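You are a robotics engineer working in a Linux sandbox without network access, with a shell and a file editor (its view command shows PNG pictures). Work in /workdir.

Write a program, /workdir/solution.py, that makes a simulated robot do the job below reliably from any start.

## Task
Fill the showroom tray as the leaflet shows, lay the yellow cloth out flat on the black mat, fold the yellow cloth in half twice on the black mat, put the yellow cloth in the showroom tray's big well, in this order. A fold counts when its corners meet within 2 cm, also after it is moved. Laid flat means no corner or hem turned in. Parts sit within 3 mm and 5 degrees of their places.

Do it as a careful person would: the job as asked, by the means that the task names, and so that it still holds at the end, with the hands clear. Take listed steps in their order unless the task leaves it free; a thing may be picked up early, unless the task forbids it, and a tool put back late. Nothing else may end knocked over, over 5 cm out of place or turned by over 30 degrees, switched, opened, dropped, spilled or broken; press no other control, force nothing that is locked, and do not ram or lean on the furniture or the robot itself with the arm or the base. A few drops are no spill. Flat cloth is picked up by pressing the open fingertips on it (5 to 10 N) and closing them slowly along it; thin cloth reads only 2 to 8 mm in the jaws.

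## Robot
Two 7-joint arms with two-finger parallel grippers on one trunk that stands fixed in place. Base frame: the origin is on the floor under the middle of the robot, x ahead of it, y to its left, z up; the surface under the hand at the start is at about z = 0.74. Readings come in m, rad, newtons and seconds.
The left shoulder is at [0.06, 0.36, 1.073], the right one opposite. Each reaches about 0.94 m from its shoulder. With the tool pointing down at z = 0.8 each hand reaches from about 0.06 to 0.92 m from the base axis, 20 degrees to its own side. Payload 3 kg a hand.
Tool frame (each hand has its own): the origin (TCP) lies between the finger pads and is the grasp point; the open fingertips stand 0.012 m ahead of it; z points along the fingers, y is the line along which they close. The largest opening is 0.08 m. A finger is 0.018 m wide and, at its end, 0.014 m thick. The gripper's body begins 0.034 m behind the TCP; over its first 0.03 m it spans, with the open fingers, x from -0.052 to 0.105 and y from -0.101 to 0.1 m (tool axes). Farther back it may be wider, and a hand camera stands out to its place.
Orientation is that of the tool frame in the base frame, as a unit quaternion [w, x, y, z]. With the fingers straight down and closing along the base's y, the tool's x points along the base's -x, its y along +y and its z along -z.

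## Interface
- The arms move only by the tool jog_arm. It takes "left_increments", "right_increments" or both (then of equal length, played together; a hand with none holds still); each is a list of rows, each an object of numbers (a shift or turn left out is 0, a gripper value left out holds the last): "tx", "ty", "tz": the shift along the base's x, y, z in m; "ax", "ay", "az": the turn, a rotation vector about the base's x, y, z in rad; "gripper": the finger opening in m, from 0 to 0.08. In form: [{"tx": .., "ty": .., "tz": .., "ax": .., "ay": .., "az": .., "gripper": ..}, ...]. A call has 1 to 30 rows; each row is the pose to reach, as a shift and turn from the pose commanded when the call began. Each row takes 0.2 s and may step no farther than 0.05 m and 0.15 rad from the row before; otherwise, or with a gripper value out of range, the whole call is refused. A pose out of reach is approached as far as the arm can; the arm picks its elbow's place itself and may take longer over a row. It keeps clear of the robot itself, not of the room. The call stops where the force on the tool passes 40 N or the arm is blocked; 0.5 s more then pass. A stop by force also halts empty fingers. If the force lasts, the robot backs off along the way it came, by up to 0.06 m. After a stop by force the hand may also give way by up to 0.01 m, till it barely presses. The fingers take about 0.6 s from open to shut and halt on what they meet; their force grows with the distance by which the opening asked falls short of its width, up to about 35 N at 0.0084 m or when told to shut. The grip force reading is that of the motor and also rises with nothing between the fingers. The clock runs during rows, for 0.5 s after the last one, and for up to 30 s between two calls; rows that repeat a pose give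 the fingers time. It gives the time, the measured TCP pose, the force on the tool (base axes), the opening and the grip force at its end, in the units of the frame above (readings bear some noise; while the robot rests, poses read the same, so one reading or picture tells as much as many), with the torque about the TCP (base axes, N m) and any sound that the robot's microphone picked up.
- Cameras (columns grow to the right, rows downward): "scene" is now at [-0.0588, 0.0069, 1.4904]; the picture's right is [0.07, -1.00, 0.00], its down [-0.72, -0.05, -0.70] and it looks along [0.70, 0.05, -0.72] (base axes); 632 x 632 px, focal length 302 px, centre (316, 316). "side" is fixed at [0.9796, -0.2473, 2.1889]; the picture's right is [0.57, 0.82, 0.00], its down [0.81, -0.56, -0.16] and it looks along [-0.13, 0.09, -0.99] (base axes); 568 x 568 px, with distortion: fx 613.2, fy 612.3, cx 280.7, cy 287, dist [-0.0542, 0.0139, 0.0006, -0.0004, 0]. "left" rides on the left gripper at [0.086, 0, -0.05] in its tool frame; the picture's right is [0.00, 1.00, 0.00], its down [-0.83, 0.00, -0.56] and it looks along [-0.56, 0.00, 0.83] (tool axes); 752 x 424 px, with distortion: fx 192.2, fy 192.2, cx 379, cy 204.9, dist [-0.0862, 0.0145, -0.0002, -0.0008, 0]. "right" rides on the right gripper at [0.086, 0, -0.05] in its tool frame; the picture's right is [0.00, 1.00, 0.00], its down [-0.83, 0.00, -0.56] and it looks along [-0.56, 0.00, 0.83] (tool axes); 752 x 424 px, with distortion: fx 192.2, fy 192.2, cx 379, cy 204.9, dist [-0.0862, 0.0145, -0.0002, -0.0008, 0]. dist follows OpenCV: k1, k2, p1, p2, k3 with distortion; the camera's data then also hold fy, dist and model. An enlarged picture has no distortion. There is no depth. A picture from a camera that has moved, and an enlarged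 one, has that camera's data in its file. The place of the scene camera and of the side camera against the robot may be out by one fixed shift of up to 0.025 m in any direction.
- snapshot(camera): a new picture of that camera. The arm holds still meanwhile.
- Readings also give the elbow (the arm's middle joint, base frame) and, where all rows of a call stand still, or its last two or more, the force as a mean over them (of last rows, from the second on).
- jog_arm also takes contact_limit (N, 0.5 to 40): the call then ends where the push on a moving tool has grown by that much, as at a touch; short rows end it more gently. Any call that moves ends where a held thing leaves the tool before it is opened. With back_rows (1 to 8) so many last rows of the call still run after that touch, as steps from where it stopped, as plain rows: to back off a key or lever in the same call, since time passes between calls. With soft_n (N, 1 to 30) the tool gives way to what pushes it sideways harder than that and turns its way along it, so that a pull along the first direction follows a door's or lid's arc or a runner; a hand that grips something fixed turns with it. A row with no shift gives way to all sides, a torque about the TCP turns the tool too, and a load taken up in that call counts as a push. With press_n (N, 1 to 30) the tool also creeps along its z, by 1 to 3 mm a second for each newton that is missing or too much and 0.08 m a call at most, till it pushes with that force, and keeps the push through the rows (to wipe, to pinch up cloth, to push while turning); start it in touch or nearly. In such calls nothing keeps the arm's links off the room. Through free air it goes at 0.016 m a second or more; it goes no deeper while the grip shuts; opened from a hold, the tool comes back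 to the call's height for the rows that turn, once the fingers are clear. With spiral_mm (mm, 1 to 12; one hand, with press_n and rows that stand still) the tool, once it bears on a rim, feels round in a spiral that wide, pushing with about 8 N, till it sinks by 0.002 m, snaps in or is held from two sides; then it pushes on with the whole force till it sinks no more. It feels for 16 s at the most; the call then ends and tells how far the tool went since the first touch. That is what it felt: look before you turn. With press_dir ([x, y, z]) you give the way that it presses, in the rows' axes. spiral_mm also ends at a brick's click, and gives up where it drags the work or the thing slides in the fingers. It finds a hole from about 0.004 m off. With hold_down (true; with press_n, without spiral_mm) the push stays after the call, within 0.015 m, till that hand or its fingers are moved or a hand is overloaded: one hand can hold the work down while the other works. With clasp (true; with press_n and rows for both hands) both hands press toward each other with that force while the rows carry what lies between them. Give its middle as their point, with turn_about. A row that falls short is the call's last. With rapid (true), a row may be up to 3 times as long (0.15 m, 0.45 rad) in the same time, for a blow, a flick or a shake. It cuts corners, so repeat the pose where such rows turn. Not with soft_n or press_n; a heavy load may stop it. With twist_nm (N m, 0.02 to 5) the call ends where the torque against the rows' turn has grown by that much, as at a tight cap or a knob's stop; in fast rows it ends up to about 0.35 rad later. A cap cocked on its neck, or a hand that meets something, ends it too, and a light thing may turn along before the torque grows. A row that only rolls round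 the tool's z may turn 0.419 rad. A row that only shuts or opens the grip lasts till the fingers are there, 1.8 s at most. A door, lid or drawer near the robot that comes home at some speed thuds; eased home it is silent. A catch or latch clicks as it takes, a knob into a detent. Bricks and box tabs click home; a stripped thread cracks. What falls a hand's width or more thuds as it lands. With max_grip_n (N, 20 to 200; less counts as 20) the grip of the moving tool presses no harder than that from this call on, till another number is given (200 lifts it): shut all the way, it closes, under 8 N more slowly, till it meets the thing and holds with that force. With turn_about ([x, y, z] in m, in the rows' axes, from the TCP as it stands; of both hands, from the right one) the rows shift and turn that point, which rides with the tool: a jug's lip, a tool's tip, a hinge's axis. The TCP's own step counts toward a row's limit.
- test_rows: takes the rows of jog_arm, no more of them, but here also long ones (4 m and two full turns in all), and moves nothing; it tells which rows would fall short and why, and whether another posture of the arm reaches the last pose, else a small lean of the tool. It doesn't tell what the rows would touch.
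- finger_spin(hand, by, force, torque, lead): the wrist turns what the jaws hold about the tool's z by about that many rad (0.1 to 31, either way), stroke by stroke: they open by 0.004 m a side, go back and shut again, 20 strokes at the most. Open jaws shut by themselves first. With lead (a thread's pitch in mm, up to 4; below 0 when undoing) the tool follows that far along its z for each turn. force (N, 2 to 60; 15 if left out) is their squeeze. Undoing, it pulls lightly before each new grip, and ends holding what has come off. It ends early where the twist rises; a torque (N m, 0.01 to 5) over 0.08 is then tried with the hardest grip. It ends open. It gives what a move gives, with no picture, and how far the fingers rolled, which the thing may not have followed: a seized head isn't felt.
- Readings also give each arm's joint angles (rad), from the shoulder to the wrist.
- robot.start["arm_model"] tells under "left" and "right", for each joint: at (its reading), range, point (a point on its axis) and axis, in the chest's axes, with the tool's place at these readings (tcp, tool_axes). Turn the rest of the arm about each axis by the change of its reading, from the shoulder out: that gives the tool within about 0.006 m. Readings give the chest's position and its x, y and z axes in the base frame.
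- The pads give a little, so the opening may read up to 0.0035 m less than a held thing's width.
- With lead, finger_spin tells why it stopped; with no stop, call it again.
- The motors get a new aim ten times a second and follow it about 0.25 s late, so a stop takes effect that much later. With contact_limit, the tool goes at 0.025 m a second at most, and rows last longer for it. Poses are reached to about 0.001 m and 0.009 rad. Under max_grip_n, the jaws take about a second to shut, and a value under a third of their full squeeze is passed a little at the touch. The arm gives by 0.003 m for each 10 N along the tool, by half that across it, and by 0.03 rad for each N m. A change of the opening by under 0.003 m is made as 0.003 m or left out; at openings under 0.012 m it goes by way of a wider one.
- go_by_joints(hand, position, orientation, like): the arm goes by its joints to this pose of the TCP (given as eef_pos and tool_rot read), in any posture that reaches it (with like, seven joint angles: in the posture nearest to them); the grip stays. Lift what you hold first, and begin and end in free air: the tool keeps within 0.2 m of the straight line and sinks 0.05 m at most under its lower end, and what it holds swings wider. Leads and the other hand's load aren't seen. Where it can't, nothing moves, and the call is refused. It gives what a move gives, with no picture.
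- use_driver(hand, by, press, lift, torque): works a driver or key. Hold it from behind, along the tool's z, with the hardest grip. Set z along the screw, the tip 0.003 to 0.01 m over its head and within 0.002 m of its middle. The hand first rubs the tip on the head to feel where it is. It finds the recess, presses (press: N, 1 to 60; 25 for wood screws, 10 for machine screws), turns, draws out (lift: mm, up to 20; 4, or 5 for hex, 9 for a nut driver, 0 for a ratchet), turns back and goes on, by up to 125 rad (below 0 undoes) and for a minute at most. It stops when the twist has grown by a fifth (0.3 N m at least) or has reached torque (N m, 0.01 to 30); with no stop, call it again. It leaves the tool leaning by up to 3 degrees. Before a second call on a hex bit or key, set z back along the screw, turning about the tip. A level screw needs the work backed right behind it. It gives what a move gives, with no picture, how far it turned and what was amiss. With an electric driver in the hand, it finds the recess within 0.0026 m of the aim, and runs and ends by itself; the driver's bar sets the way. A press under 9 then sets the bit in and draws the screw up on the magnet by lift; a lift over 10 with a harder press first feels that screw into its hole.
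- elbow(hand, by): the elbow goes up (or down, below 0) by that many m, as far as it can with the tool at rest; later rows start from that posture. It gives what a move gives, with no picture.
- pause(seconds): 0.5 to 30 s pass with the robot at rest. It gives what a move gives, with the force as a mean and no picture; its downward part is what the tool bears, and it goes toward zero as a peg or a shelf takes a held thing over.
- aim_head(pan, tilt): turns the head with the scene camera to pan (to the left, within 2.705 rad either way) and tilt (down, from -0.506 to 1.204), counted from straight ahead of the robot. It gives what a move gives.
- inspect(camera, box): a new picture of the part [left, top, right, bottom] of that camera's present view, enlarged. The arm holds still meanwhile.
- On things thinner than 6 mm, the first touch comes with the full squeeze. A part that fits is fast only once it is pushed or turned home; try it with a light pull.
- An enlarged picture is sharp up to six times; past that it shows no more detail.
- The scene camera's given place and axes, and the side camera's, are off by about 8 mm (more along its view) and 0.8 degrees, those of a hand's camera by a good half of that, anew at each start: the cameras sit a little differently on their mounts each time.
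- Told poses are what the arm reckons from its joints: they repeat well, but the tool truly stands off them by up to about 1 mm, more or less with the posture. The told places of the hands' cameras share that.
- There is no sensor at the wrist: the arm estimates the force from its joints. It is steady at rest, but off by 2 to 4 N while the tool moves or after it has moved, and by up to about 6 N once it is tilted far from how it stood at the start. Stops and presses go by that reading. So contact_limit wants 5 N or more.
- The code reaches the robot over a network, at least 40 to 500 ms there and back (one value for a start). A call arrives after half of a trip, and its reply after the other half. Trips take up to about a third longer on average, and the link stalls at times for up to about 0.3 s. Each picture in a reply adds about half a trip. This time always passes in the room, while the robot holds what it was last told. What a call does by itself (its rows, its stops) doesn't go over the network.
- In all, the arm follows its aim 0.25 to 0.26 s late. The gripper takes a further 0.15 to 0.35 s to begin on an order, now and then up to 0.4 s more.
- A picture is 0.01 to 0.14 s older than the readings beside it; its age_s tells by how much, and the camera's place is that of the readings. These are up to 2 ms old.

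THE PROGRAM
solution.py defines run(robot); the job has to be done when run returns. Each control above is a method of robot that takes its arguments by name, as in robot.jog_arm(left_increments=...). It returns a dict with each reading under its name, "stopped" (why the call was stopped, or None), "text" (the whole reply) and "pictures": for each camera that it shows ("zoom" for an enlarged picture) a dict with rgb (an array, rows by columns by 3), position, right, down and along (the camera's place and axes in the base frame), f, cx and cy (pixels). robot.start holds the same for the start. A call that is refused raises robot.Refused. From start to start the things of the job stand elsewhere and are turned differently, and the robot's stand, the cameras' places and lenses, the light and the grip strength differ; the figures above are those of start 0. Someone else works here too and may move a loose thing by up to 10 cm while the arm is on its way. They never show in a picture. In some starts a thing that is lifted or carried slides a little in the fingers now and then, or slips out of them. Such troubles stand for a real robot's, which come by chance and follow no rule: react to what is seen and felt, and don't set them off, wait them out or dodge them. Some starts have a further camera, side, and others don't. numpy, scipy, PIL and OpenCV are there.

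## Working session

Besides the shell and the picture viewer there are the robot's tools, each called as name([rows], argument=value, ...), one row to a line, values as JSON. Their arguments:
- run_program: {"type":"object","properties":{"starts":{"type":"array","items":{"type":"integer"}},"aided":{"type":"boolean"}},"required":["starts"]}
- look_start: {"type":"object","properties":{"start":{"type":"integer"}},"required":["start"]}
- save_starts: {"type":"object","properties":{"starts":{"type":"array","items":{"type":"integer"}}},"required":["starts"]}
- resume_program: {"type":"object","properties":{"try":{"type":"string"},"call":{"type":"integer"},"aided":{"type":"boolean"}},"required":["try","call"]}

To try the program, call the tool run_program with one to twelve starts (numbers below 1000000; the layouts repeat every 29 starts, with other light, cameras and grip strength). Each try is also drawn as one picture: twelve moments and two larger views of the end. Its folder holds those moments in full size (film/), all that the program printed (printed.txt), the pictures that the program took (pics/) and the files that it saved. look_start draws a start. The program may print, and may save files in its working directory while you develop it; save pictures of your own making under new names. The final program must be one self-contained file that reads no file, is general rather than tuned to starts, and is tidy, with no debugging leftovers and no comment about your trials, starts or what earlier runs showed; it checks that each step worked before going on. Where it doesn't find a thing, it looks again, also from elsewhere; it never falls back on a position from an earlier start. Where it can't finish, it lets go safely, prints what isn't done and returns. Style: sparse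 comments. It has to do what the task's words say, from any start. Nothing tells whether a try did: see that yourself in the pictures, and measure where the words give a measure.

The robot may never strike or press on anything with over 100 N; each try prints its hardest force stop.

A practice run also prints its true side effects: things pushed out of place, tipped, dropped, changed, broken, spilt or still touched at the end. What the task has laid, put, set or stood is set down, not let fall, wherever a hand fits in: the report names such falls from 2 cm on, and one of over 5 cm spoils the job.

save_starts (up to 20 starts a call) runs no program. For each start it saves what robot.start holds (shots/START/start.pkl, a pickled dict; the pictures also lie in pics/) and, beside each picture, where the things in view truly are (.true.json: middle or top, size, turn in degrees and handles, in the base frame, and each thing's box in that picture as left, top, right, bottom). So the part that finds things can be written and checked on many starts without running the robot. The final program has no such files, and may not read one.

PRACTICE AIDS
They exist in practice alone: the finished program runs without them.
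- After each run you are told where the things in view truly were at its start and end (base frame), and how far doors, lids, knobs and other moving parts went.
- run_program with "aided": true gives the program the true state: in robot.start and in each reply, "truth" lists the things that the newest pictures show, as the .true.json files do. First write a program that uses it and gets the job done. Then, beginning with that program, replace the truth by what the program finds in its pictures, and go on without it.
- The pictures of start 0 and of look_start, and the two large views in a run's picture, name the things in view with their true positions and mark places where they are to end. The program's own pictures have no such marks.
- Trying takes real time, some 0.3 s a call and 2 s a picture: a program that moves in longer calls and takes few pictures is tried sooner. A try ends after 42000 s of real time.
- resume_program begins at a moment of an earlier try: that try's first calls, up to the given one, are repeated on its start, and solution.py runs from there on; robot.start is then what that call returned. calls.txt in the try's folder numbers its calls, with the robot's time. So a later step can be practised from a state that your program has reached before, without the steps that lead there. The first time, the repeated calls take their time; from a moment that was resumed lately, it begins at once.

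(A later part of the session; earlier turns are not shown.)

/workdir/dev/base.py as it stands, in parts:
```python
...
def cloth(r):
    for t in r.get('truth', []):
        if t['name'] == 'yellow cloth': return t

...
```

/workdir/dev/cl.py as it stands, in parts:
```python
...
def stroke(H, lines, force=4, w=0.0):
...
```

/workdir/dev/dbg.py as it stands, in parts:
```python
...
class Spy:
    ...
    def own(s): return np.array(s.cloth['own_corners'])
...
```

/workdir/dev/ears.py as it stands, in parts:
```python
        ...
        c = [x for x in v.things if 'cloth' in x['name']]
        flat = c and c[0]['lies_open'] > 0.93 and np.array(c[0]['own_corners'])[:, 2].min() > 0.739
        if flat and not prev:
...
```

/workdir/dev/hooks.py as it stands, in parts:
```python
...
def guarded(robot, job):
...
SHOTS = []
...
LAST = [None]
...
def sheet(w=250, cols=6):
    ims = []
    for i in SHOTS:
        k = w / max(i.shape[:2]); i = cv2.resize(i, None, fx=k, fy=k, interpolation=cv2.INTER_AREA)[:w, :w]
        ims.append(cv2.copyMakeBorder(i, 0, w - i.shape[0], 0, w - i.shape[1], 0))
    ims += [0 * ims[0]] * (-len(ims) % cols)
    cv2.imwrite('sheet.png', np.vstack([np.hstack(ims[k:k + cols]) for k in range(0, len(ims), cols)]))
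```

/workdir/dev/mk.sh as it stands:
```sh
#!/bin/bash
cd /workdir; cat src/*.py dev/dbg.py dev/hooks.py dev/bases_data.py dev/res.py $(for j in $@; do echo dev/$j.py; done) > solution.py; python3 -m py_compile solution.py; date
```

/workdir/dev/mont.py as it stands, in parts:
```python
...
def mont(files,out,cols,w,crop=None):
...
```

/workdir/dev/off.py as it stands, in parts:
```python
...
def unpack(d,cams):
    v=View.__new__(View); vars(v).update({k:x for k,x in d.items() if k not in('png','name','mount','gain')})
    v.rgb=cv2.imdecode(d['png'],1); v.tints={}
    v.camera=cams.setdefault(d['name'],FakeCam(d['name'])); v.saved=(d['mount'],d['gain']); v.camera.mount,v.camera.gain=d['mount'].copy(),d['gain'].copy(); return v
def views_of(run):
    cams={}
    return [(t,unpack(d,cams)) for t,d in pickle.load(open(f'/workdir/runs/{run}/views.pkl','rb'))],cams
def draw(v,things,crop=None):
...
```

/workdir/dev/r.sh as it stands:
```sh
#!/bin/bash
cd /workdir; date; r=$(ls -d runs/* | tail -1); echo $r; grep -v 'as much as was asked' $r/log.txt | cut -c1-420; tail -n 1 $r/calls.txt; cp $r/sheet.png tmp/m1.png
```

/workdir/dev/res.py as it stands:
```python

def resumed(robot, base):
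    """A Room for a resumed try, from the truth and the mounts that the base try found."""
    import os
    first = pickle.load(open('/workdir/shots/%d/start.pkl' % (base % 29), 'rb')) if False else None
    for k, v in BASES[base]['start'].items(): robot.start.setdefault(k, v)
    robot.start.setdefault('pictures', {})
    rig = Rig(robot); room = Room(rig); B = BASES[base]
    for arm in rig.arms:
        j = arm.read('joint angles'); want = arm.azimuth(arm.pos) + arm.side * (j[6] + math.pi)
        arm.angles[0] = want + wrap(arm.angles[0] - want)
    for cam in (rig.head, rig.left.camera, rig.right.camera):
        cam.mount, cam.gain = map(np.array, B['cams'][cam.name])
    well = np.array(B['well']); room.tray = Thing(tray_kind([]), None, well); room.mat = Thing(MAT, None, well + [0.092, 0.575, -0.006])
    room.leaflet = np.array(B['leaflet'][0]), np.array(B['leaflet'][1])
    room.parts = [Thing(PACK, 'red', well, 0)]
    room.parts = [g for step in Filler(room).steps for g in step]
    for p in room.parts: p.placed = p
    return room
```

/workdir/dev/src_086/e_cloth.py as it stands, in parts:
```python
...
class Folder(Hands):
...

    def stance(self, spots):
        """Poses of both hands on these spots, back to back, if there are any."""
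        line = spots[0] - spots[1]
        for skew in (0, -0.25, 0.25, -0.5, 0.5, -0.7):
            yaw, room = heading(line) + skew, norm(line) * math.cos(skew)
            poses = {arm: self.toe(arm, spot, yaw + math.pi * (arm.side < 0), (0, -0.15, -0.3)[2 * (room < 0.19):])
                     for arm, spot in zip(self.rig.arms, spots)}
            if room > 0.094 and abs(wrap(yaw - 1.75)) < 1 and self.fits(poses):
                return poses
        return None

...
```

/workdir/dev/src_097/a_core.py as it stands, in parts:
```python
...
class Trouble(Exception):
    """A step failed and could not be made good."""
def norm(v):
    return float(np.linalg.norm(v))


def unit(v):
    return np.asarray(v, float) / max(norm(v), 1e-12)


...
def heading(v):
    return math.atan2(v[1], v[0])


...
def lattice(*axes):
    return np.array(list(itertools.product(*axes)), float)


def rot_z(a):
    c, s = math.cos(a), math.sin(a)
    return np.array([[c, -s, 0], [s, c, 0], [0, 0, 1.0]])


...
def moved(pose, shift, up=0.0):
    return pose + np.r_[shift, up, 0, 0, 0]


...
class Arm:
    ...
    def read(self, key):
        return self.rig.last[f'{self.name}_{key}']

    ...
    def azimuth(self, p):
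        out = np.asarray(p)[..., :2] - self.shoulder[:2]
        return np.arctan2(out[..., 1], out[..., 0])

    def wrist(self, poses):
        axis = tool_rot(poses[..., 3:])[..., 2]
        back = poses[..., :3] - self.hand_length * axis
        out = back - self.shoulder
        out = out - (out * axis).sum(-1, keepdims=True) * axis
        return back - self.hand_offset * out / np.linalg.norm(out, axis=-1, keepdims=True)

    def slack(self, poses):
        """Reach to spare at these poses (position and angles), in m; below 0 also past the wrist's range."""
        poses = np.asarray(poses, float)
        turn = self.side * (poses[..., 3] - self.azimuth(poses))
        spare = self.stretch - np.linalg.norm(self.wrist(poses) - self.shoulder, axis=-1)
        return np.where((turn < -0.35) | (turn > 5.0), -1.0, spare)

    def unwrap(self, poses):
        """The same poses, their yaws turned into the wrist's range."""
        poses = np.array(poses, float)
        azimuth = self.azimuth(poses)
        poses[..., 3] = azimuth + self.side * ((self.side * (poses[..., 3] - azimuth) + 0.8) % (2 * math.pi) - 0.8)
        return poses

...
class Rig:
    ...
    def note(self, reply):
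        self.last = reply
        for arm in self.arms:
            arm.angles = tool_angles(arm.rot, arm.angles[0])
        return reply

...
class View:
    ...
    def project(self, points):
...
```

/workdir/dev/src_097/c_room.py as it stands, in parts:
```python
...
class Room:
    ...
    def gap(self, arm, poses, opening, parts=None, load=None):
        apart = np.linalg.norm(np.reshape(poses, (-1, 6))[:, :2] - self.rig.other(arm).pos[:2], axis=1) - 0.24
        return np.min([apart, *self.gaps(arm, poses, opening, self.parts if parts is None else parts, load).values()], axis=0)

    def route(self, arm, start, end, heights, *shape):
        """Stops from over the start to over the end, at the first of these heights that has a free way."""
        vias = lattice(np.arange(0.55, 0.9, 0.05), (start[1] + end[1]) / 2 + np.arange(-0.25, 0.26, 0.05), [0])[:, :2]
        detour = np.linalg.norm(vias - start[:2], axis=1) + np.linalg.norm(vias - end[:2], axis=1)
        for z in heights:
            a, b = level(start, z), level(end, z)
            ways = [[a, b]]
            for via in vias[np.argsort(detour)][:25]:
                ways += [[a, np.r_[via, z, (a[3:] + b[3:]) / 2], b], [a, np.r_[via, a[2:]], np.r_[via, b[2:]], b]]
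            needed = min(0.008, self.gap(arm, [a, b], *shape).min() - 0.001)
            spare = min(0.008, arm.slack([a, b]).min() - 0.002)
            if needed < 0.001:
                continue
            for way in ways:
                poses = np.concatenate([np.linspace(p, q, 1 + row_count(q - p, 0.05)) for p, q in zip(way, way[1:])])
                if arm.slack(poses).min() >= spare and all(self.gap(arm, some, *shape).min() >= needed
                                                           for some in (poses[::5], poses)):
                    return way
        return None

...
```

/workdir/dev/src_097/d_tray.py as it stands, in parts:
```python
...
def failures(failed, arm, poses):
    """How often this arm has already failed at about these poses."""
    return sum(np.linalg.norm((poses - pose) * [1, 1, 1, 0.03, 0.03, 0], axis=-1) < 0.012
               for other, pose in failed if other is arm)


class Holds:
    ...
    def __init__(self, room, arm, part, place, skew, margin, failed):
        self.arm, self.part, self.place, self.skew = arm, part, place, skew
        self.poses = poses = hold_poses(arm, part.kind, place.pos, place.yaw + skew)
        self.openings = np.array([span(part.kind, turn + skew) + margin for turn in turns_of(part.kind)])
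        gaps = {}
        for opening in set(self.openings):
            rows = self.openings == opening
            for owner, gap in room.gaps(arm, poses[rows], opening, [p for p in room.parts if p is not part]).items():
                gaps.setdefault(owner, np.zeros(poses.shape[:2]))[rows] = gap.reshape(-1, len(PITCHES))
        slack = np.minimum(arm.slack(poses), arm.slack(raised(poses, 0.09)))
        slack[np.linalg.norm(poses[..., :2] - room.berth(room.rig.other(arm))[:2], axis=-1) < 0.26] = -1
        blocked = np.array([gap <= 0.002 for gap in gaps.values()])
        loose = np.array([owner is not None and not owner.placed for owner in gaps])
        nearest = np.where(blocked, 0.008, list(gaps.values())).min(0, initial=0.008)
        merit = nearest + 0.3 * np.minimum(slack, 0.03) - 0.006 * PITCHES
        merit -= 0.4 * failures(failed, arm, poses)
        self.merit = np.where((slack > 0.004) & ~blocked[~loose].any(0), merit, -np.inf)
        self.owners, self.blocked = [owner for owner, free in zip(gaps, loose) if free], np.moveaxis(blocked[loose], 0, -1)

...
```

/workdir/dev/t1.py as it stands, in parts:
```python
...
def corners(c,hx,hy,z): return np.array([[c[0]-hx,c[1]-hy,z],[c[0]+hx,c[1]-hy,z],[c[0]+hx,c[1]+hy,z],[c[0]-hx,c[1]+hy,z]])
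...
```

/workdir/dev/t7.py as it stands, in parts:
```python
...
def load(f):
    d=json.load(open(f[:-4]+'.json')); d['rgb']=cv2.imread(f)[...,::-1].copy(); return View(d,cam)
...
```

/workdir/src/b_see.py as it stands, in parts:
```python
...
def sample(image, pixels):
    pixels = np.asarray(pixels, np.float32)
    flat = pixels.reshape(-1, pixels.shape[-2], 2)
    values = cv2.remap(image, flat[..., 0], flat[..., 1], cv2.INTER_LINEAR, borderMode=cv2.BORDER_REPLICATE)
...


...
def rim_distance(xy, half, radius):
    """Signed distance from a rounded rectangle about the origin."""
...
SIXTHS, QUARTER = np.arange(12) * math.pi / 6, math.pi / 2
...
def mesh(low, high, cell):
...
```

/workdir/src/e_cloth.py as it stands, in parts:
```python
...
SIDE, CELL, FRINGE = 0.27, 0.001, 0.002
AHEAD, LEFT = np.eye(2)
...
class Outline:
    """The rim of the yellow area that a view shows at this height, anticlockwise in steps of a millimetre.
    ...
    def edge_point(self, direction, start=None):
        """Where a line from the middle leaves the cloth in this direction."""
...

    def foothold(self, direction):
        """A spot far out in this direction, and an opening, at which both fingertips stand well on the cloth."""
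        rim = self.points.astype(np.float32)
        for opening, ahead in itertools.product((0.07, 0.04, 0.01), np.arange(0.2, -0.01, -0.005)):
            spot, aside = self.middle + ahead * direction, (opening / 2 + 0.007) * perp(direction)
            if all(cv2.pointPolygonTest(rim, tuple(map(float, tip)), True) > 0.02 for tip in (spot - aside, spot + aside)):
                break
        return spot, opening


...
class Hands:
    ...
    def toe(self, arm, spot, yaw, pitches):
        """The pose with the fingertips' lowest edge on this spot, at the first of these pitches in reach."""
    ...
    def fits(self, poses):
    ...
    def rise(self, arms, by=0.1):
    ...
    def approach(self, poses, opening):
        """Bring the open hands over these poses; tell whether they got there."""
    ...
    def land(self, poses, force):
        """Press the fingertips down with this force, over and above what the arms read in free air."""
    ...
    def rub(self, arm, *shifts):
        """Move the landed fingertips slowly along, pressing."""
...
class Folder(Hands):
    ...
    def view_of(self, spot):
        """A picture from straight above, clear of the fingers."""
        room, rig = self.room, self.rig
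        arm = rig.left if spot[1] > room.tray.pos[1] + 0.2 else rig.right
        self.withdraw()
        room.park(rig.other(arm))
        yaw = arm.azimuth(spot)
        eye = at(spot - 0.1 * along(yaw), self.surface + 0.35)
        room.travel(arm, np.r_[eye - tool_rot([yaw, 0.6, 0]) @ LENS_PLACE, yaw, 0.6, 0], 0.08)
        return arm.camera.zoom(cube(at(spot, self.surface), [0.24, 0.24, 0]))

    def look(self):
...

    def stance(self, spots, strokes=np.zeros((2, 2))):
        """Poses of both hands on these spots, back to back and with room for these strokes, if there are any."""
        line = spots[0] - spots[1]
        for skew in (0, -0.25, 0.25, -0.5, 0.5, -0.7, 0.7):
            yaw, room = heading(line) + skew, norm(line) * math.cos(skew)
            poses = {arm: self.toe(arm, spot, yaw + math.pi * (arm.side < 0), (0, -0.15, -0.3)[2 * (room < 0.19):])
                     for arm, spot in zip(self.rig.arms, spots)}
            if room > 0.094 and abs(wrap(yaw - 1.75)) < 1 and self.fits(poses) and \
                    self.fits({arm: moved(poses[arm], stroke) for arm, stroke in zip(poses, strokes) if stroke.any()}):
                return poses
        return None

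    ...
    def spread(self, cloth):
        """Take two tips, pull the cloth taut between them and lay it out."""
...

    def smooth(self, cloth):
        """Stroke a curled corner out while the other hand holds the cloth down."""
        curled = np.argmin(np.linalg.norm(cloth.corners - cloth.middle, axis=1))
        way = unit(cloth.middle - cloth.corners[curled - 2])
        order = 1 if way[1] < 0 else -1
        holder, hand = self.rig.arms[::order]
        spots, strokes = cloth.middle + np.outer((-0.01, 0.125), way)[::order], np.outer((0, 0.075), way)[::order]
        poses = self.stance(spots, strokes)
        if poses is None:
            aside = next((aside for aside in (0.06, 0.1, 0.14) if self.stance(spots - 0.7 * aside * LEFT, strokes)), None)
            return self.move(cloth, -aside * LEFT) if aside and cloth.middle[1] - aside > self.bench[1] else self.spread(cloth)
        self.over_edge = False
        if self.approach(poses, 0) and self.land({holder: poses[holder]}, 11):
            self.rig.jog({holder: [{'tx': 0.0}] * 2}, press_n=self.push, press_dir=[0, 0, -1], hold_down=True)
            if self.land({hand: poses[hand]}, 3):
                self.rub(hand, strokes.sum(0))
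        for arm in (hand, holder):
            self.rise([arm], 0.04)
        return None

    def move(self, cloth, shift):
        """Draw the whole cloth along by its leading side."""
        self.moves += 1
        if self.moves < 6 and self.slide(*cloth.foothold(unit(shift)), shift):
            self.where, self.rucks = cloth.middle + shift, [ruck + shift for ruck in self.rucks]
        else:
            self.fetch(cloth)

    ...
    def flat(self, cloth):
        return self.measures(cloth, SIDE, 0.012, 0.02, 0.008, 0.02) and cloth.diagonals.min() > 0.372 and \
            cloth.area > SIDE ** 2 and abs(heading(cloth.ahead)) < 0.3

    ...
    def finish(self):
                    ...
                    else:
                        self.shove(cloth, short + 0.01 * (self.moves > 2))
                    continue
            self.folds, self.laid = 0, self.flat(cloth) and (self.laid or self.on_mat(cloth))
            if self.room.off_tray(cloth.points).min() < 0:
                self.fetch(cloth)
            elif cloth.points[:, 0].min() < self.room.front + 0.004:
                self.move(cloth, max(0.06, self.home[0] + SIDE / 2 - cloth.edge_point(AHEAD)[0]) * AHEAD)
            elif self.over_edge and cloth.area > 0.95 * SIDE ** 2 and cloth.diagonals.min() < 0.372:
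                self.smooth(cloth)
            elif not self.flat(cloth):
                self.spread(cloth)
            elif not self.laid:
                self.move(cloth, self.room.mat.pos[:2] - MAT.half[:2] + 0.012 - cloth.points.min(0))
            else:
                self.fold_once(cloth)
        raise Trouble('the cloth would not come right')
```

```bash
cd /workdir && cp -r src dev/src_101 && cat > tmp/e.py <<'E'
from dev.ed import sub
import re
sub('src/a_core.py',('''    def unwrap(self, poses):''','''    def bend(self, poses):
        """About how far the wrist is bent down at these poses; where it comes straight, the elbow swings out."""
        poses = np.asarray(poses, float)
        out = self.wrist(poses) - self.shoulder
        far = np.linalg.norm(out, axis=-1)
        forearm = np.arccos(-out[..., 2] / far) - np.arccos(np.minimum(far / self.stretch, 1))
        return forearm - poses[..., 4] * np.cos(poses[..., 3] - self.azimuth(poses))

    def unwrap(self, poses):'''))
sub('src/c_room.py',('''            spare = min(0.008, arm.slack([a, b]).min() - 0.002)
''','''            spare, bend = min(0.008, arm.slack([a, b]).min() - 0.002), min(0.15, arm.bend([a, b]).min() - 0.1)
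'''),('''                if arm.slack(poses).min() >= spare and all(self.gap(arm, some, *shape).min() >= needed
                                                           for some in (poses[::5], poses)):
''','''                if arm.slack(poses).min() >= spare and arm.bend(poses).min() >= bend and \\
                        all(self.gap(arm, some, *shape).min() >= needed for some in (poses[::5], poses)):
'''),('''(poses[:, 2] > self.table + 0.1) & \\
                (self.gap(arm, poses, 0.08) > 0.008)''','''(poses[:, 2] > self.table + 0.1) & \\
                (arm.bend(poses) > 0.25) & (self.gap(arm, poses, 0.08) > 0.008)'''))
sub('src/d_tray.py',('''        merit -= 0.4 * failures(failed, arm, poses)
''','''        merit -= 0.4 * failures(failed, arm, poses) + 1.5 * (arm.bend(poses) < 0.1)
'''))
s=open('src/e_cloth.py').read()
a=s.index('    def smooth(self, cloth):'); b=s.index('    def move(self, cloth, shift):')
s=s[:a]+'''    def smooth(self, cloth):
        """Roll a corner that is turned over or under back out beneath the shut fingertips."""
        way = unit(cloth.middle - cloth.corners[np.argmin(np.linalg.norm(cloth.corners - cloth.middle, axis=1)) - 2])
        spot = cloth.edge_point(way)
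        stands = [(0.005, QUARTER, 0), (0.005, -QUARTER, 0)] + [(-0.005, 0, pitch) for pitch in (0.15, 0.3, 0.45, 0.6)]
        for (out, turn, pitch), arm in itertools.product(stands, self.rig.arms):
            poses = {arm: self.toe(arm, spot + out * way, heading(way) + turn, [pitch])}
            if self.fits(poses) and self.fits({arm: moved(poses[arm], 0.02 * way)}):
                break
        else:
            return self.spread(cloth)
        self.moves += 1
        note('smooth', arm.name, spot, turn, pitch)
        if self.approach(poses, 0) and self.land(poses, 4):
            self.rub(arm, -0.02 * way * (not pitch), 0.02 * way)
        return self.rise([arm], 0.04)

'''+s[b:]
open('src/e_cloth.py','w').write(s)
sub('src/e_cloth.py',
('''        yaw = arm.azimuth(spot)
        eye''','''        yaw = arm.azimuth(spot) - 1.3 * (arm is rig.right)
        eye'''),
('''    def stance(self, spots, strokes=np.zeros((2, 2))):
        """Poses of both hands on these spots, back to back and with room for these strokes, if there are any."""''','''    def stance(self, spots):
        """Poses of both hands on these spots, back to back, if there are any."""'''),
(''' and self.fits(poses) and \\
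                    self.fits({arm: moved(poses[arm], stroke) for arm, stroke in zip(poses, strokes) if stroke.any()}):''',''' and self.fits(poses):'''),
('''0.012, 0.02, 0.008, 0.02) and cloth.diagonals.min() > 0.372''','''0.012, 0.02, 0.008, 0.01) and cloth.diagonals.min() > 0.378'''),
('''self.over_edge and cloth.area > 0.95 * SIDE ** 2 and cloth.diagonals.min() < 0.372:''','''self.over_edge and self.moves < 4 and cloth.area > 0.97 * SIDE ** 2 and cloth.diagonals.min() < 0.378:'''),
)
E
PYTHONPATH=. python3 tmp/e.py; cat dev/k4.py dev/tr.py; grep -h -B3 -A1 'fold_once' runs/101_start180/log.txt | cut -c1-200 | head; grep -h -B1 'fold_once' runs/097*/log.txt runs/101*/log.txt | grep LOOK | cut -c1-100
```

```text
def closeups(F):
    room, arm = F.room, F.rig.right
    c = at(Outline(LAST[0], 0.752, F.where).corners[2], 0.752) - [0.012, 0.012, 0]
    for h in (0.78, 0.0, 1.57):
        if room.aim(arm, c, [c + at(d * along(h), 0.17) for d in (0.15, 0.11, 0.07)]): arm.camera.zoom(cube(c, [0.04, 0.04, 0.01]))
def job(robot):
    rig = Rig(robot); room = Room(rig); fill_tray(room); LIMIT[0] = 70
    print('%.0f' % SPY[0].t, 'TRAY FILLED')
    pickle.dump(dict(start={k: robot.start[k] for k in ('arm_model', 'chest position')}, cams={c.name: (c.mount.tolist(), c.gain.tolist()) for c in (rig.head, rig.left.camera, rig.right.camera)},
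                     well=room.tray.pos.tolist(), leaflet=[v.tolist() for v in room.leaflet]), open('base.pkl', 'wb'))
    ends = []
    for k in range(3):
        F = Folder(room)
        if k: F.where = room.tray.pos[:2]
        F.finish(); ends.append(int(gaps4().max())); closeups(F)
        if SPY[0].t > 2100: break
    clear_hands(room); return str(ends)
def run(robot): guarded(robot, job)

def trace(tag, F, cam=None):
    arm = F.rig.right
    v = cam.snap() if cam else F.rig.head.zoom(cube(at(F.grips([a for a in F.rig.arms if a.opening < 0.05] or [arm])[0], 0.81), [0.08, 0.12, 0.09]))
    im = v.rgb[..., ::-1].copy()
    if cam: im = im[100:, 214:538].copy()
    cv2.putText(im, '%s %.0f' % (tag, SPY[0].t), (5, 30), 0, 1.0, (0, 0, 255), 2); SHOTS.append(im); sheet()
    print('%.0f' % SPY[0].t, '  ', tag, np.round(SPY[0].own() * 1000).astype(int).tolist(), 'max', gaps4().max(), [a.width for a in F.rig.arms])
992 LOOK f0 104% at [699 147] sides [272 270 270 272] diag [381 385] dent 1 bulge 6 | open 0.98 gaps [269 267 273 269 384 378] top 0.749
992  > move [0.003 0.017]
1012 LOOK f0 106% at [704 164] sides [272 273 268 276] diag [382 388] dent 0 bulge 7 | open 0.99 gaps [269 268 271 273 385 380] top 0.749
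1012  > fold_once
    pinched 0.002 0.002 | 4:5.2/0.2 4:6.1/0.1 8:7.3/0.3,7.0/0.5
--
1996 LOOK f0 81% at [610 153] sides [208 278 202 268] diag [342 340] dent 2 bulge 8 | open 0.78 gaps [216 276 217 267 347 347] top 0.751
1996  > move [0.12 0.  ]
2017 LOOK f0 105% at [700 153] sides [267 276 271 270] diag [383 383] dent 3 bulge 7 | open 0.98 gaps [268 274 268 268 382 380] top 0.751
2017  > fold_once
1216 LOOK f0 104% at [701 253] sides [277 271 266 269] diag [380 386] dent 2 bulge 8 | open 0.98 gap
639 LOOK f0 103% at [699 212] sides [269 264 270 268] diag [384 374] dent 0 bulge 8 | open 0.97 gaps
1077 LOOK f0 104% at [697 203] sides [273 266 268 270] diag [380 382] dent 0 bulge 11 | open 0.97 ga
789 LOOK f0 105% at [700 207] sides [274 271 274 270] diag [390 380] dent 0 bulge 5 | open 1.0 gaps 
765 LOOK f0 103% at [700 307] sides [270 270 274 263] diag [386 376] dent 2 bulge 6 | open 0.97 gaps
789 LOOK f0 103% at [673 309] sides [270 267 274 262] diag [383 376] dent 2 bulge 8 | open 0.97 gaps
804 LOOK f0 104% at [699 102] sides [272 270 273 267] diag [380 385] dent 1 bulge 6 | open 0.98 gaps
691 LOOK f0 105% at [706 117] sides [269 270 272 271] diag [379 386] dent 1 bulge 9 | open 0.98 gaps
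916 LOOK f0 106% at [706 216] sides [272 276 266 273] diag [379 390] dent 0 bulge 8 | open 0.98 gaps
574 LOOK f0 103% at [702 161] sides [267 265 273 268] diag [387 372] dent 1 bulge 8 | open 0.96 gaps
910 LOOK f0 104% at [702 163] sides [260 268 272 271] diag [376 382] dent 2 bulge 12 | open 0.97 gap
1425 LOOK f0 106% at [700 151] sides [273 273 280 260] diag [384 384] dent 1 bulge 12 | open 0.99 ga
753 LOOK f0 104% at [698 209] sides [271 273 273 273] diag [386 385] dent 3 bulge 8 | open 0.98 gaps
1213 LOOK f0 103% at [708 217] sides [263 270 265 272] diag [373 383] dent 1 bulge 12 | open 0.96 ga
1620 LOOK f0 106% at [699 206] sides [274 273 273 269] diag [382 387] dent 0 bulge 7 | open 0.98 gap
2059 LOOK f0 105% at [706 214] sides [265 266 267 273] diag [372 385] dent 0 bulge 11 | open 0.98 ga
2779 LOOK f0 105% at [700 206] sides [261 276 274 268] diag [387 377] dent 0 bulge 11 | open 0.97 ga
916 LOOK f0 107% at [700 205] sides [275 274 283 269] diag [392 387] dent 4 bulge 6 | open 0.99 gaps
1321 LOOK f0 104% at [697 215] sides [273 270 259 264] diag [377 376] dent 3 bulge 12 | open 0.96 ga
1883 LOOK f0 102% at [696 220] sides [270 268 274 259] diag [383 374] dent 2 bulge 10 | open 0.95 ga
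1158 LOOK f0 104% at [703 266] sides [274 274 267 268] diag [376 390] dent 3 bulge 7 | open 0.96 gap
1902 LOOK f0 104% at [699 259] sides [270 273 271 268] diag [384 382] dent 1 bulge 5 | open 0.97 gap
1137 LOOK f0 104% at [766 228] sides [270 273 272 272] diag [378 390] dent 2 bulge 6 | open 0.98 gap
1294 LOOK f0 104% at [766 225] sides [269 271 272 272] diag [380 387] dent 2 bulge 5 | open 0.98 gap
1323 LOOK f0 104% at [726 206] sides [259 271 271 272] diag [375 384] dent 0 bulge 12 | open 0.98 ga
1664 LOOK f0 102% at [750 218] sides [271 271 275 264] diag [389 375] dent 4 bulge 6 | open 0.96 gap
1817 LOOK f0 104% at [751 202] sides [277 272 275 267] diag [381 390] dent 4 bulge 5 | open 0.98 gap
3086 LOOK f0 103% at [757 213] sides [265 270 273 270] diag [383 380] dent 6 bulge 8 | open 0.96 gap
750 LOOK f0 105% at [747 108] sides [268 264 278 272] diag [390 375] dent 2 bulge 10 | open 0.97 gap
1364 LOOK f0 104% at [767 119] sides [272 274 268 269] diag [385 381] dent 3 bulge 6 | open 0.97 gap
1891 LOOK f0 104% at [748 112] sides [274 273 272 266] diag [387 381] dent 4 bulge 7 | open 0.96 gap
2323 LOOK f0 105% at [748 110] sides [269 274 274 268] diag [387 380] dent 3 bulge 7 | open 0.98 gap
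916 LOOK f0 103% at [698 216] sides [262 271 276 269] diag [390 372] dent 4 bulge 8 | open 0.96 gaps
1432 LOOK f0 102% at [699 205] sides [271 270 277 266] diag [388 378] dent 3 bulge 5 | open 0.96 gap
1829 LOOK f0 105% at [696 210] sides [260 279 275 267] diag [388 375] dent 2 bulge 13 | open 0.97 ga
2851 LOOK f0 105% at [714 219] sides [275 275 275 273] diag [389 387] dent 5 bulge 6 | open 0.96 gap
3682 LOOK f0 106% at [705 216] sides [275 274 265 272] diag [375 392] dent 2 bulge 11 | open 0.96 ga
1012 LOOK f0 106% at [704 164] sides [272 273 268 276] diag [382 388] dent 0 bulge 7 | open 0.99 gap
2017 LOOK f0 105% at [700 153] sides [267 276 271 270] diag [383 383] dent 3 bulge 7 | open 0.98 gap
```

```bash
cd /workdir && cat > dev/w.py <<'E'

def _no(self, *a): raise Trouble('undone')
Folder.spread = Folder.fetch = _no
MOMENTS = {851: 180, 1195: 173, 1321: 174}
def corners4(F, o):
    v = LAST[0]; ims = []
    for c in o.corners:
        g = mesh(c - 0.05, c + 0.05, 0.0004)[::-1, ::-1] - 0.025 * unit(c - o.middle)
        ims.append(sample(v.rgb, v.project(np.dstack([g, np.full(g.shape[:2], 0.744)])))[:250, :250, ::-1].copy())
    SHOTS.extend(ims + [0 * ims[0]]); sheet()
    print('   reach', np.round(np.linalg.norm(o.corners - o.middle, axis=1) * 1000), 'true', np.round(np.linalg.norm(SPY[0].own()[:, :2] - o.middle, axis=1) * 1000), SPY[0].own()[:, 2])
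def job(robot):
    room = resumed(robot, MOMENTS[min(MOMENTS, key=lambda t: abs(t - SPY[0].t))]); F = Folder(room); F.where = F.home
    for k in range(4):
        o = F.look(); corners4(F, o)
        if F.flat(o) or k == 3: break
        F.smooth(o)
    return 'done'
def run(robot): guarded(robot, job)
E
dev/mk.sh m_cloth w
```

```text
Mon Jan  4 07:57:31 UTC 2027
```

resume_program(try="101_start180", call=396, aided=true)

```text
start 180: the program ran to its end; ended at 854 s after 3 calls; force stops 0; side effects: none; picture: runs/104_start180/film.png
truly, at the start (base frame, m): small cleaner bottle middle [0.754, -0.111, 0.78], turned 4.0 degrees; round watch charger middle [0.56, -0.032, 0.746], turned 36.0 degrees; green watch head middle [0.697, -0.251, 0.745], turned -60.0 degrees; green strap pack middle [0.619, -0.041, 0.772], turned 58.0 degrees; round watch charger middle [0.71, -0.178, 0.746], turned 35.0 degrees; purple watch head middle [0.758, -0.251, 0.745], turned -84.0 degrees; purple strap pack middle [0.592, -0.173, 0.772], turned -26.0 degrees; round watch charger middle [0.846, -0.129, 0.746], turned -1.0 degrees; orange watch head middle [0.561, -0.233, 0.745], turned -67.0 degrees; orange strap pack middle [0.592, -0.116, 0.772], turned -109.0 degrees; round watch charger middle [0.74, -0.037, 0.746], turned 90.0 degrees; red watch head middle [0.902, -0.203, 0.745], turned -11.0 degrees; red strap pack middle [0.855, -0.043, 0.772], turned 50.0 degrees; yellow cloth middle [0.659, 0.204, 0.757], its own corners [[0.702, 0.307, 0.743], [0.677, 0.217, 0.742], [0.602, 0.062, 0.743], [0.58, 0.235, 0.747]], 28% lying open; black mat top [0.73, 0.19, 0.742], turned -90.0 degrees; showroom tray's big well top [0.638, -0.385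, 0.748], turned -90.0 degrees
truly, at the end (base frame, m): small cleaner bottle middle [0.847, -0.526, 0.788], turned 4.0 degrees; round watch charger middle [0.848, -0.424, 0.754], turned 20.0 degrees; green watch head middle [0.77, -0.332, 0.753], turned -89.0 degrees; green strap pack middle [0.574, -0.52, 0.78], turned 89.0 degrees; round watch charger middle [0.848, -0.326, 0.754], turned 34.0 degrees; purple watch head middle [0.77, -0.394, 0.753], turned -90.0 degrees; purple strap pack middle [0.618, -0.52, 0.78], turned -90.0 degrees; round watch charger middle [0.849, -0.476, 0.754], turned -76.0 degrees; orange watch head middle [0.771, -0.456, 0.753], turned -89.0 degrees; orange strap pack middle [0.662, -0.521, 0.78], turned -90.0 degrees; round watch charger middle [0.849, -0.374, 0.754], turned 75.0 degrees; red watch head middle [0.77, -0.518, 0.753], turned -89.0 degrees; red strap pack middle [0.706, -0.521, 0.78], turned 90.0 degrees; yellow cloth middle [0.701, 0.159, 0.744], its own corners [[0.823, 0.254, 0.743], [0.563, 0.288, 0.746], [0.567, 0.021, 0.743], [0.837, 0.033, 0.743]], 94% lying open; black mat top [0.73, 0.19, 0.742], turned -90.0 degrees; showroom tray's big well top [0.638, -0.385, 0.748], turned -90.0 degrees
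Trouble('undone')
```

```bash
cd /workdir && dev/r.sh
```

```text
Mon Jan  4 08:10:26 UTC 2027
runs/104_start180
853 LOOK f0 101% at [699 158] sides [270 244 282 269] diag [376 377] dent 2 bulge 12 | open 0.94 gaps [262 267 270 221 346 374] top 0.758
   reach [190. 186. 186. 191.] true [157. 188. 190. 186.] [0.743 0.746 0.743 0.743]
853  > smooth
Traceback (most recent call last):
  File "solution.py", line 2399, in guarded
    end = job(robot)
  File "solution.py", line 2499, in job
    F.smooth(o)
    ~~~~~~~~^^^
  File "solution.py", line 2477, in f
    print('%.0f' % SPY[0].t, ' >', name, *[np.round(x, 3) for x in a if isinstance(x, np.ndarray)]); r = plain(self, *a, **k)
                                                                                                         ~~~~~^^^^^^^^^^^^^^^
  File "solution.py", line 2081, in smooth
    return self.spread(cloth)
           ~~~~~~~~~~~^^^^^^^
  File "solution.py", line 2484, in _no
    def _no(self, *a): raise Trouble('undone')
                       ^^^^^^^^^^^^^^^^^^^^^^^
<run_path>.Trouble: undone
399 853.9 s inspect
```

View /workdir/tmp/m1.png

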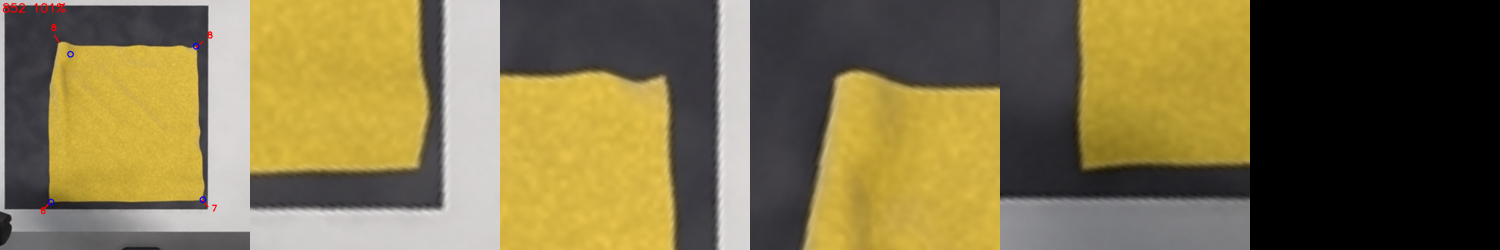

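```bash
cd /workdir && cat > tmp/e.py <<'E'
from dev.ed import sub
sub('src/e_cloth.py',('''    def foothold(self, direction):''','''    def worst_corner(self):
        """The rim point that falls farthest short of a corner of the flat cloth, and the way from there to that corner."""
        half = SIDE / 2 + 0.0005
        place = optimize.least_squares(lambda p: rim_distance((self.points - p[:2]) @ rot_z(p[2])[:2, :2], (half, half), 0),
                                       [*self.middle, heading(self.ahead)], loss='cauchy', f_scale=0.002).x
        ways = (place[:2] + lattice((-half, half), (-half, half)) @ rot_z(-place[2])[:2, :2])[:, None] - self.points
        nearest = np.linalg.norm(ways, axis=-1).argmin(1)
        return max(zip(self.points[nearest], ways[range(4), nearest]), key=lambda corner: norm(corner[1]))

    def foothold(self, direction):'''))
E
PYTHONPATH=. python3 tmp/e.py; cat > dev/ears2.py <<'E'
from dev.off import *
import os
R=[]
if not os.path.exists('tmp/flats.pkl'):
  F=[]
  for run in sorted(glob.glob('runs/097*')+glob.glob('runs/101*')+glob.glob('runs/088*')):
    if not os.path.exists(run+'/views.pkl'): continue
    for t,d in pickle.load(open(run+'/views.pkl','rb')):
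        c=[x for x in d['things'] if 'cloth' in x['name']]
        if t.startswith('view_of') and c and c[0]['lies_open']>=0.88: F.append((run[-3:]+t[t.index('@'):],d,c[0]))
  pickle.dump(F,open('tmp/flats.pkl','wb'))
for t,d,c in pickle.load(open('tmp/flats.pkl','rb')):
    v=unpack(d,{}); o=Outline(v,0.744,np.array(c['centre'][:2]))
    p,w=o.worst_corner(); own=np.array(c['own_corners']); reach=np.linalg.norm(own[:,:2]-o.middle,axis=1)
    g=mesh(p-0.035,p+0.035,0.0005)[::-1,::-1]-0.018*unit(p-o.middle)
    im=sample(v.rgb,v.project(np.dstack([g,np.full(g.shape[:2],0.744)])))[:140,:140,::-1].copy()
    f=lambda q:(int((g[0,0,1]-q[1])/0.0005),int((g[0,0,0]-q[0])/0.0005))
    cv2.line(im,f(p),f(p+w),(0,0,255),1)
    for q in own: cv2.circle(im,f(q),2,(255,0,0),-1)
    cv2.putText(im,'%.0f d%.0f b%.0f'%(norm(w)*1000,o.diagonals.min()*1000,o.bulge*1000),(2,12),0,0.42,(255,0,255),1)
    R.append((norm(w),im,o.area))
R.sort(key=lambda r:r[0]); print(len(R),[round(r[0]*1000) for r in R])
mont([r[1] for r in R if 0.005<r[0]<0.03][:77],'tmp/m1.png',11,140)
E
PYTHONPATH=. python3 dev/ears2.py
```

```text
Traceback (most recent call last):
  File "/workdir/dev/ears2.py", line 1, in <module>
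    from dev.off import *
  File "/workdir/dev/off.py", line 3, in <module>
    for _f in sorted(glob.glob('/workdir/src/*.py')): exec(compile(open(_f).read(),_f,'exec'))
                                                      ~~~~^^^^^^^^^^^^^^^^^^^^^^^^^^^^^^^^^^^^
  File "/workdir/src/a_core.py", line 7, in <module>
    import cv2
ModuleNotFoundError: No module named 'cv2'
```

View /workdir/tmp/m1.png

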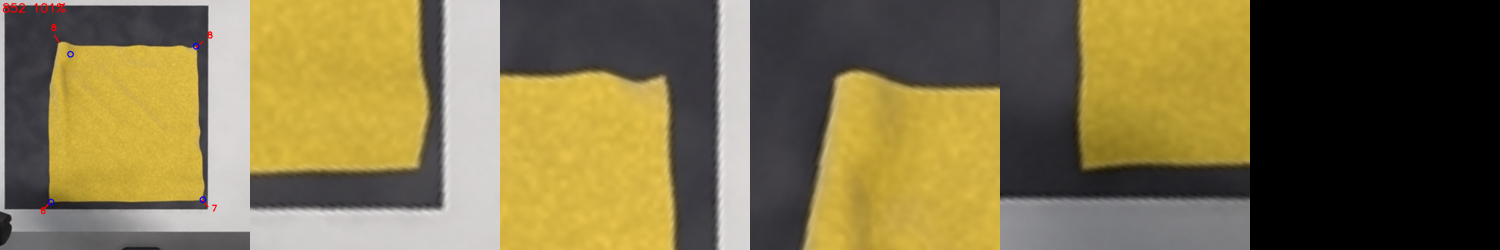

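```bash
cd /workdir && python3 dev/ears2.py
```

```text
121 [1, 2, 2, 2, 2, 2, 2, 2, 2, 3, 3, 3, 3, 3, 3, 3, 3, 3, 3, 3, 3, 4, 4, 4, 4, 4, 4, 4, 4, 4, 4, 4, 4, 4, 4, 4, 5, 5, 5, 5, 5, 5, 5, 5, 5, 5, 6, 6, 6, 6, 6, 6, 6, 6, 7, 7, 7, 7, 7, 8, 8, 8, 8, 8, 8, 8, 8, 8, 8, 9, 9, 9, 9, 9, 9, 9, 10, 10, 10, 10, 10, 10, 11, 11, 11, 11, 12, 12, 13, 13, 13, 13, 14, 16, 16, 17, 17, 17, 17, 17, 18, 18, 19, 19, 21, 21, 24, 24, 25, 25, 28, 29, 29, 31, 32, 38, 39, 40, 43, 53, 54]
```

View /workdir/tmp/m1.png

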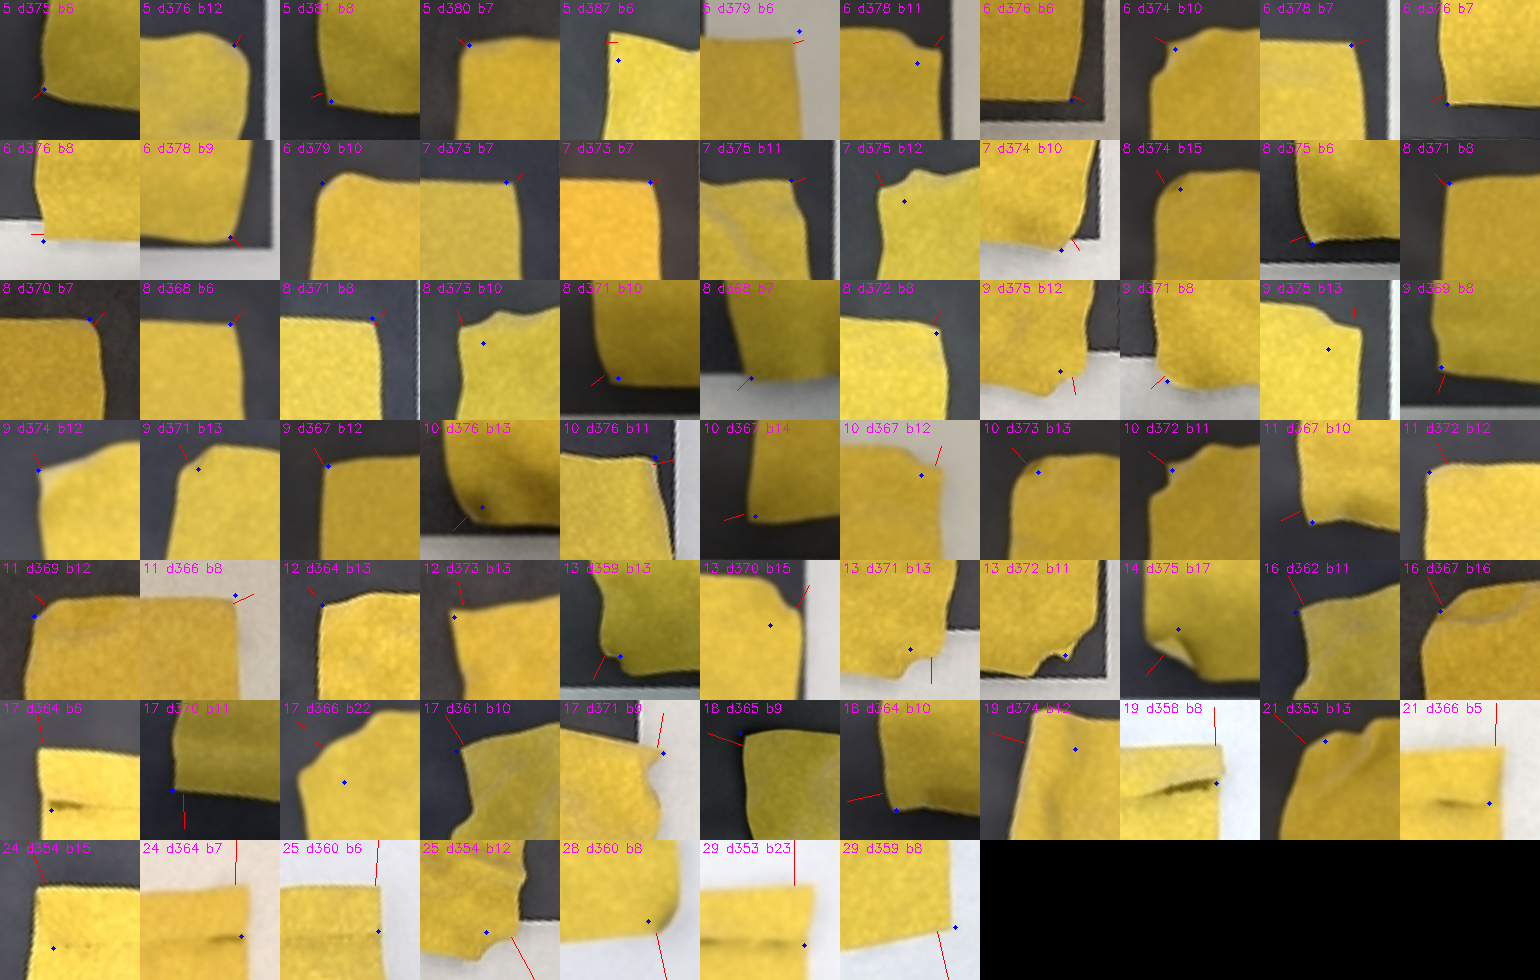

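```bash
cd /workdir && cat > dev/ears3.py <<'E'
from dev.off import *
ims=[]
for run in sorted(glob.glob('runs/097*')+glob.glob('runs/101*')):
    L=[(t,d,[x for x in d['things'] if 'cloth' in x['name']]) for t,d in pickle.load(open(run+'/views.pkl','rb')) if t.startswith('view_of')]
    for (t0,d0,c0),(t1,d1,c1) in zip(L,L[1:]):
        if not(c0 and c1) or c1[0]['lies_open']<0.88 or min(p[2] for p in c0[0]['own_corners'])>0.738: continue
        row=[]
        for d,c in ((d0,c0),(d1,c1)):
            v=unpack(d,{}); o=Outline(v,0.744,np.array(c[0]['centre'][:2]))
            far=o.edge_point(AHEAD); g=mesh(far-[0.05,0.16],far+[0.015,0.16],0.001)[::-1,::-1][:64,:319]
            row.append(sample(v.rgb,v.project(np.dstack([g,np.full(g.shape[:2],0.744)])))[...,::-1].copy())
        p,w=o.worst_corner(); im=np.vstack(row+[0*row[0][:6]])
        cv2.putText(im,'%s %s %.0f %s'%(run[-3:],t1[t1.index('@'):],norm(w)*1000,'NF'[int(p[0]>o.middle[0])]+'RL'[int(p[1]>o.middle[1])]),(90,120),0,0.45,(0,0,255),1); ims.append(im)
print(len(ims)); mont(ims[:40],'tmp/m1.png',5,319)
E
python3 dev/ears3.py
```

```text
55
```

View /workdir/tmp/m1.png

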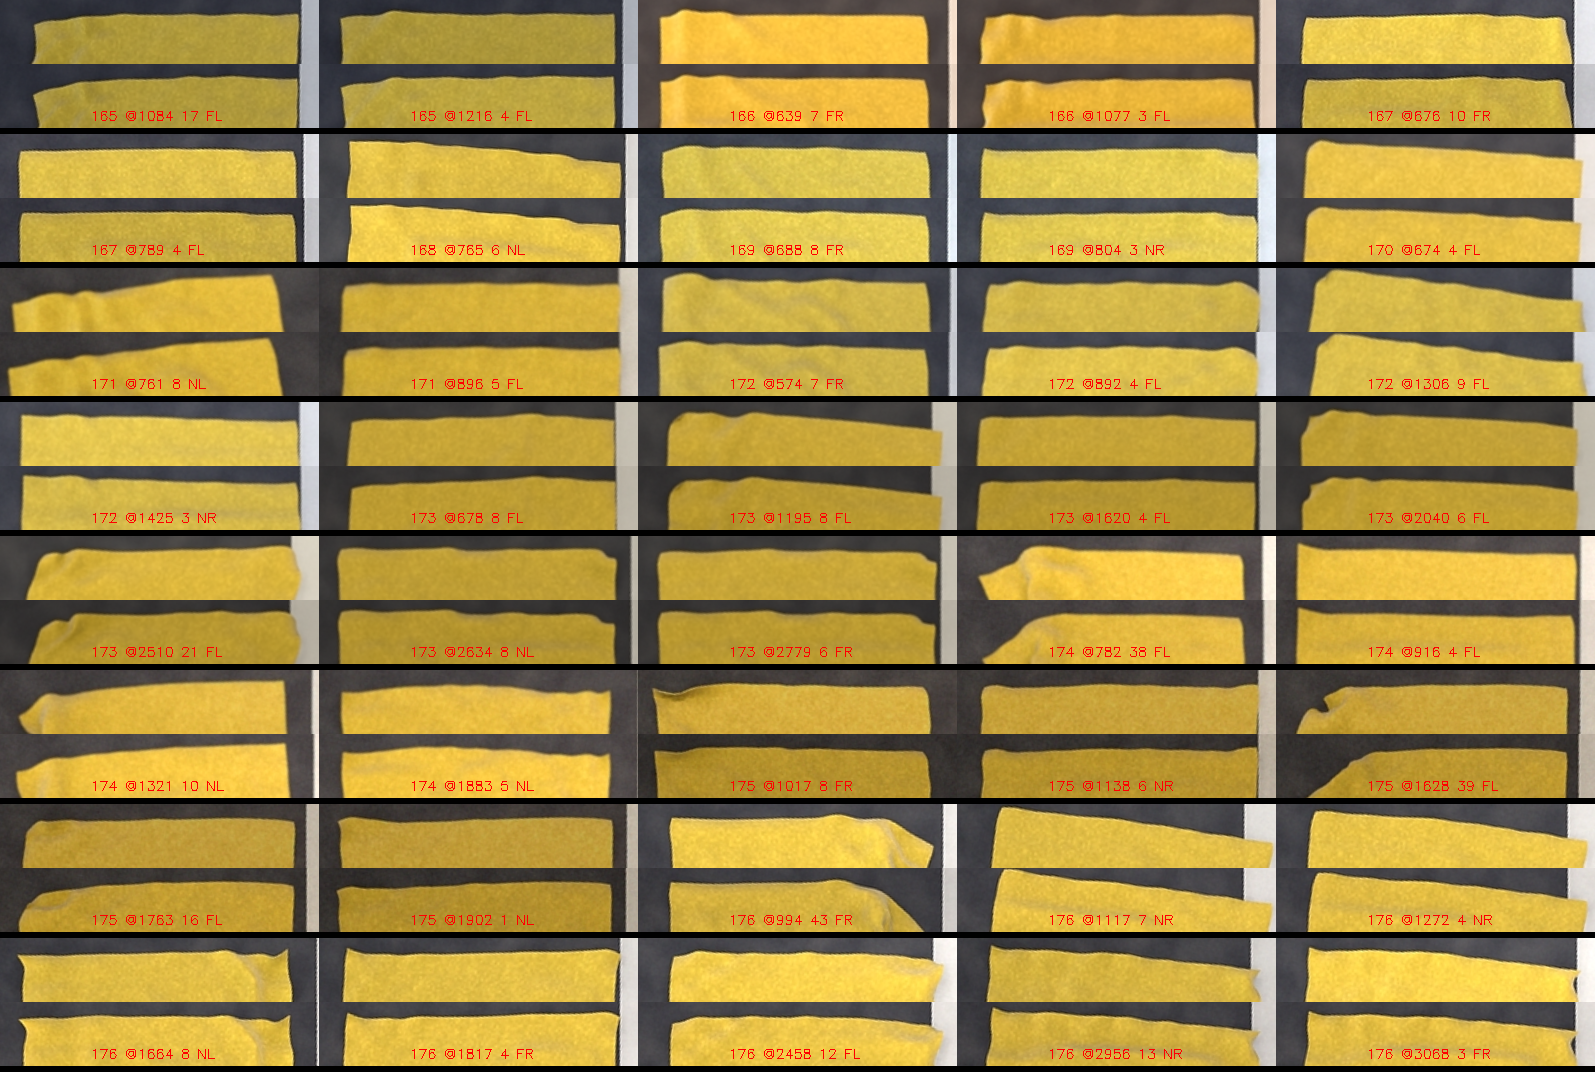

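```bash
cd /workdir && cat > tmp/e.py <<'E'
import sys; sys.path.insert(0,'.')
from dev.ed import sub
sub('src/e_cloth.py',('''        way = unit(cloth.middle - cloth.corners[np.argmin(np.linalg.norm(cloth.corners - cloth.middle, axis=1)) - 2])
        spot = cloth.edge_point(way)
        stands = [(0.005, QUARTER, 0), (0.005, -QUARTER, 0)] + [(-0.005, 0, pitch) for pitch in (0.15, 0.3, 0.45, 0.6)]
        for (out, turn, pitch), arm in itertools.product(stands, self.rig.arms):
            poses = {arm: self.toe(arm, spot + out * way, heading(way) + turn, [pitch])}
            if self.fits(poses) and self.fits({arm: moved(poses[arm], 0.02 * way)}):
                break
''','''        spot, lack = cloth.worst_corner()
        out = unit(spot - cloth.middle)
        way = unit(lack + 0.005 * out)
        stands = [(0.012, QUARTER, 0), (0.012, -QUARTER, 0)] + [(0, 0, pitch) for pitch in (0.15, 0.3, 0.45, 0.6)]
        for (ahead, turn, pitch), arm in itertools.product(stands, self.rig.arms):
            poses = {arm: self.toe(arm, spot - 0.007 * out + ahead * way, heading(way) + turn, [pitch])}
            if self.fits(poses) and self.fits({arm: moved(poses[arm], 2 * norm(lack) * way)}):
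                break
'''),('''-0.02 * way * (not pitch), 0.02 * way)''','''-2 * norm(lack) * way * (not pitch), 2 * norm(lack) * way)'''),
('''0.012, 0.02, 0.008, 0.01) and cloth.diagonals.min() > 0.378''','''0.012, 0.02, 0.008, 0.011) and norm(cloth.worst_corner()[1]) < 0.0055'''),
)
sub('dev/w.py',("print('   reach',","print('   lack', np.round(o.worst_corner(),3).ravel(), 'reach',"))
E
python3 tmp/e.py; dev/mk.sh m_cloth w
```

```text
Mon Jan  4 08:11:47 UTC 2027
```

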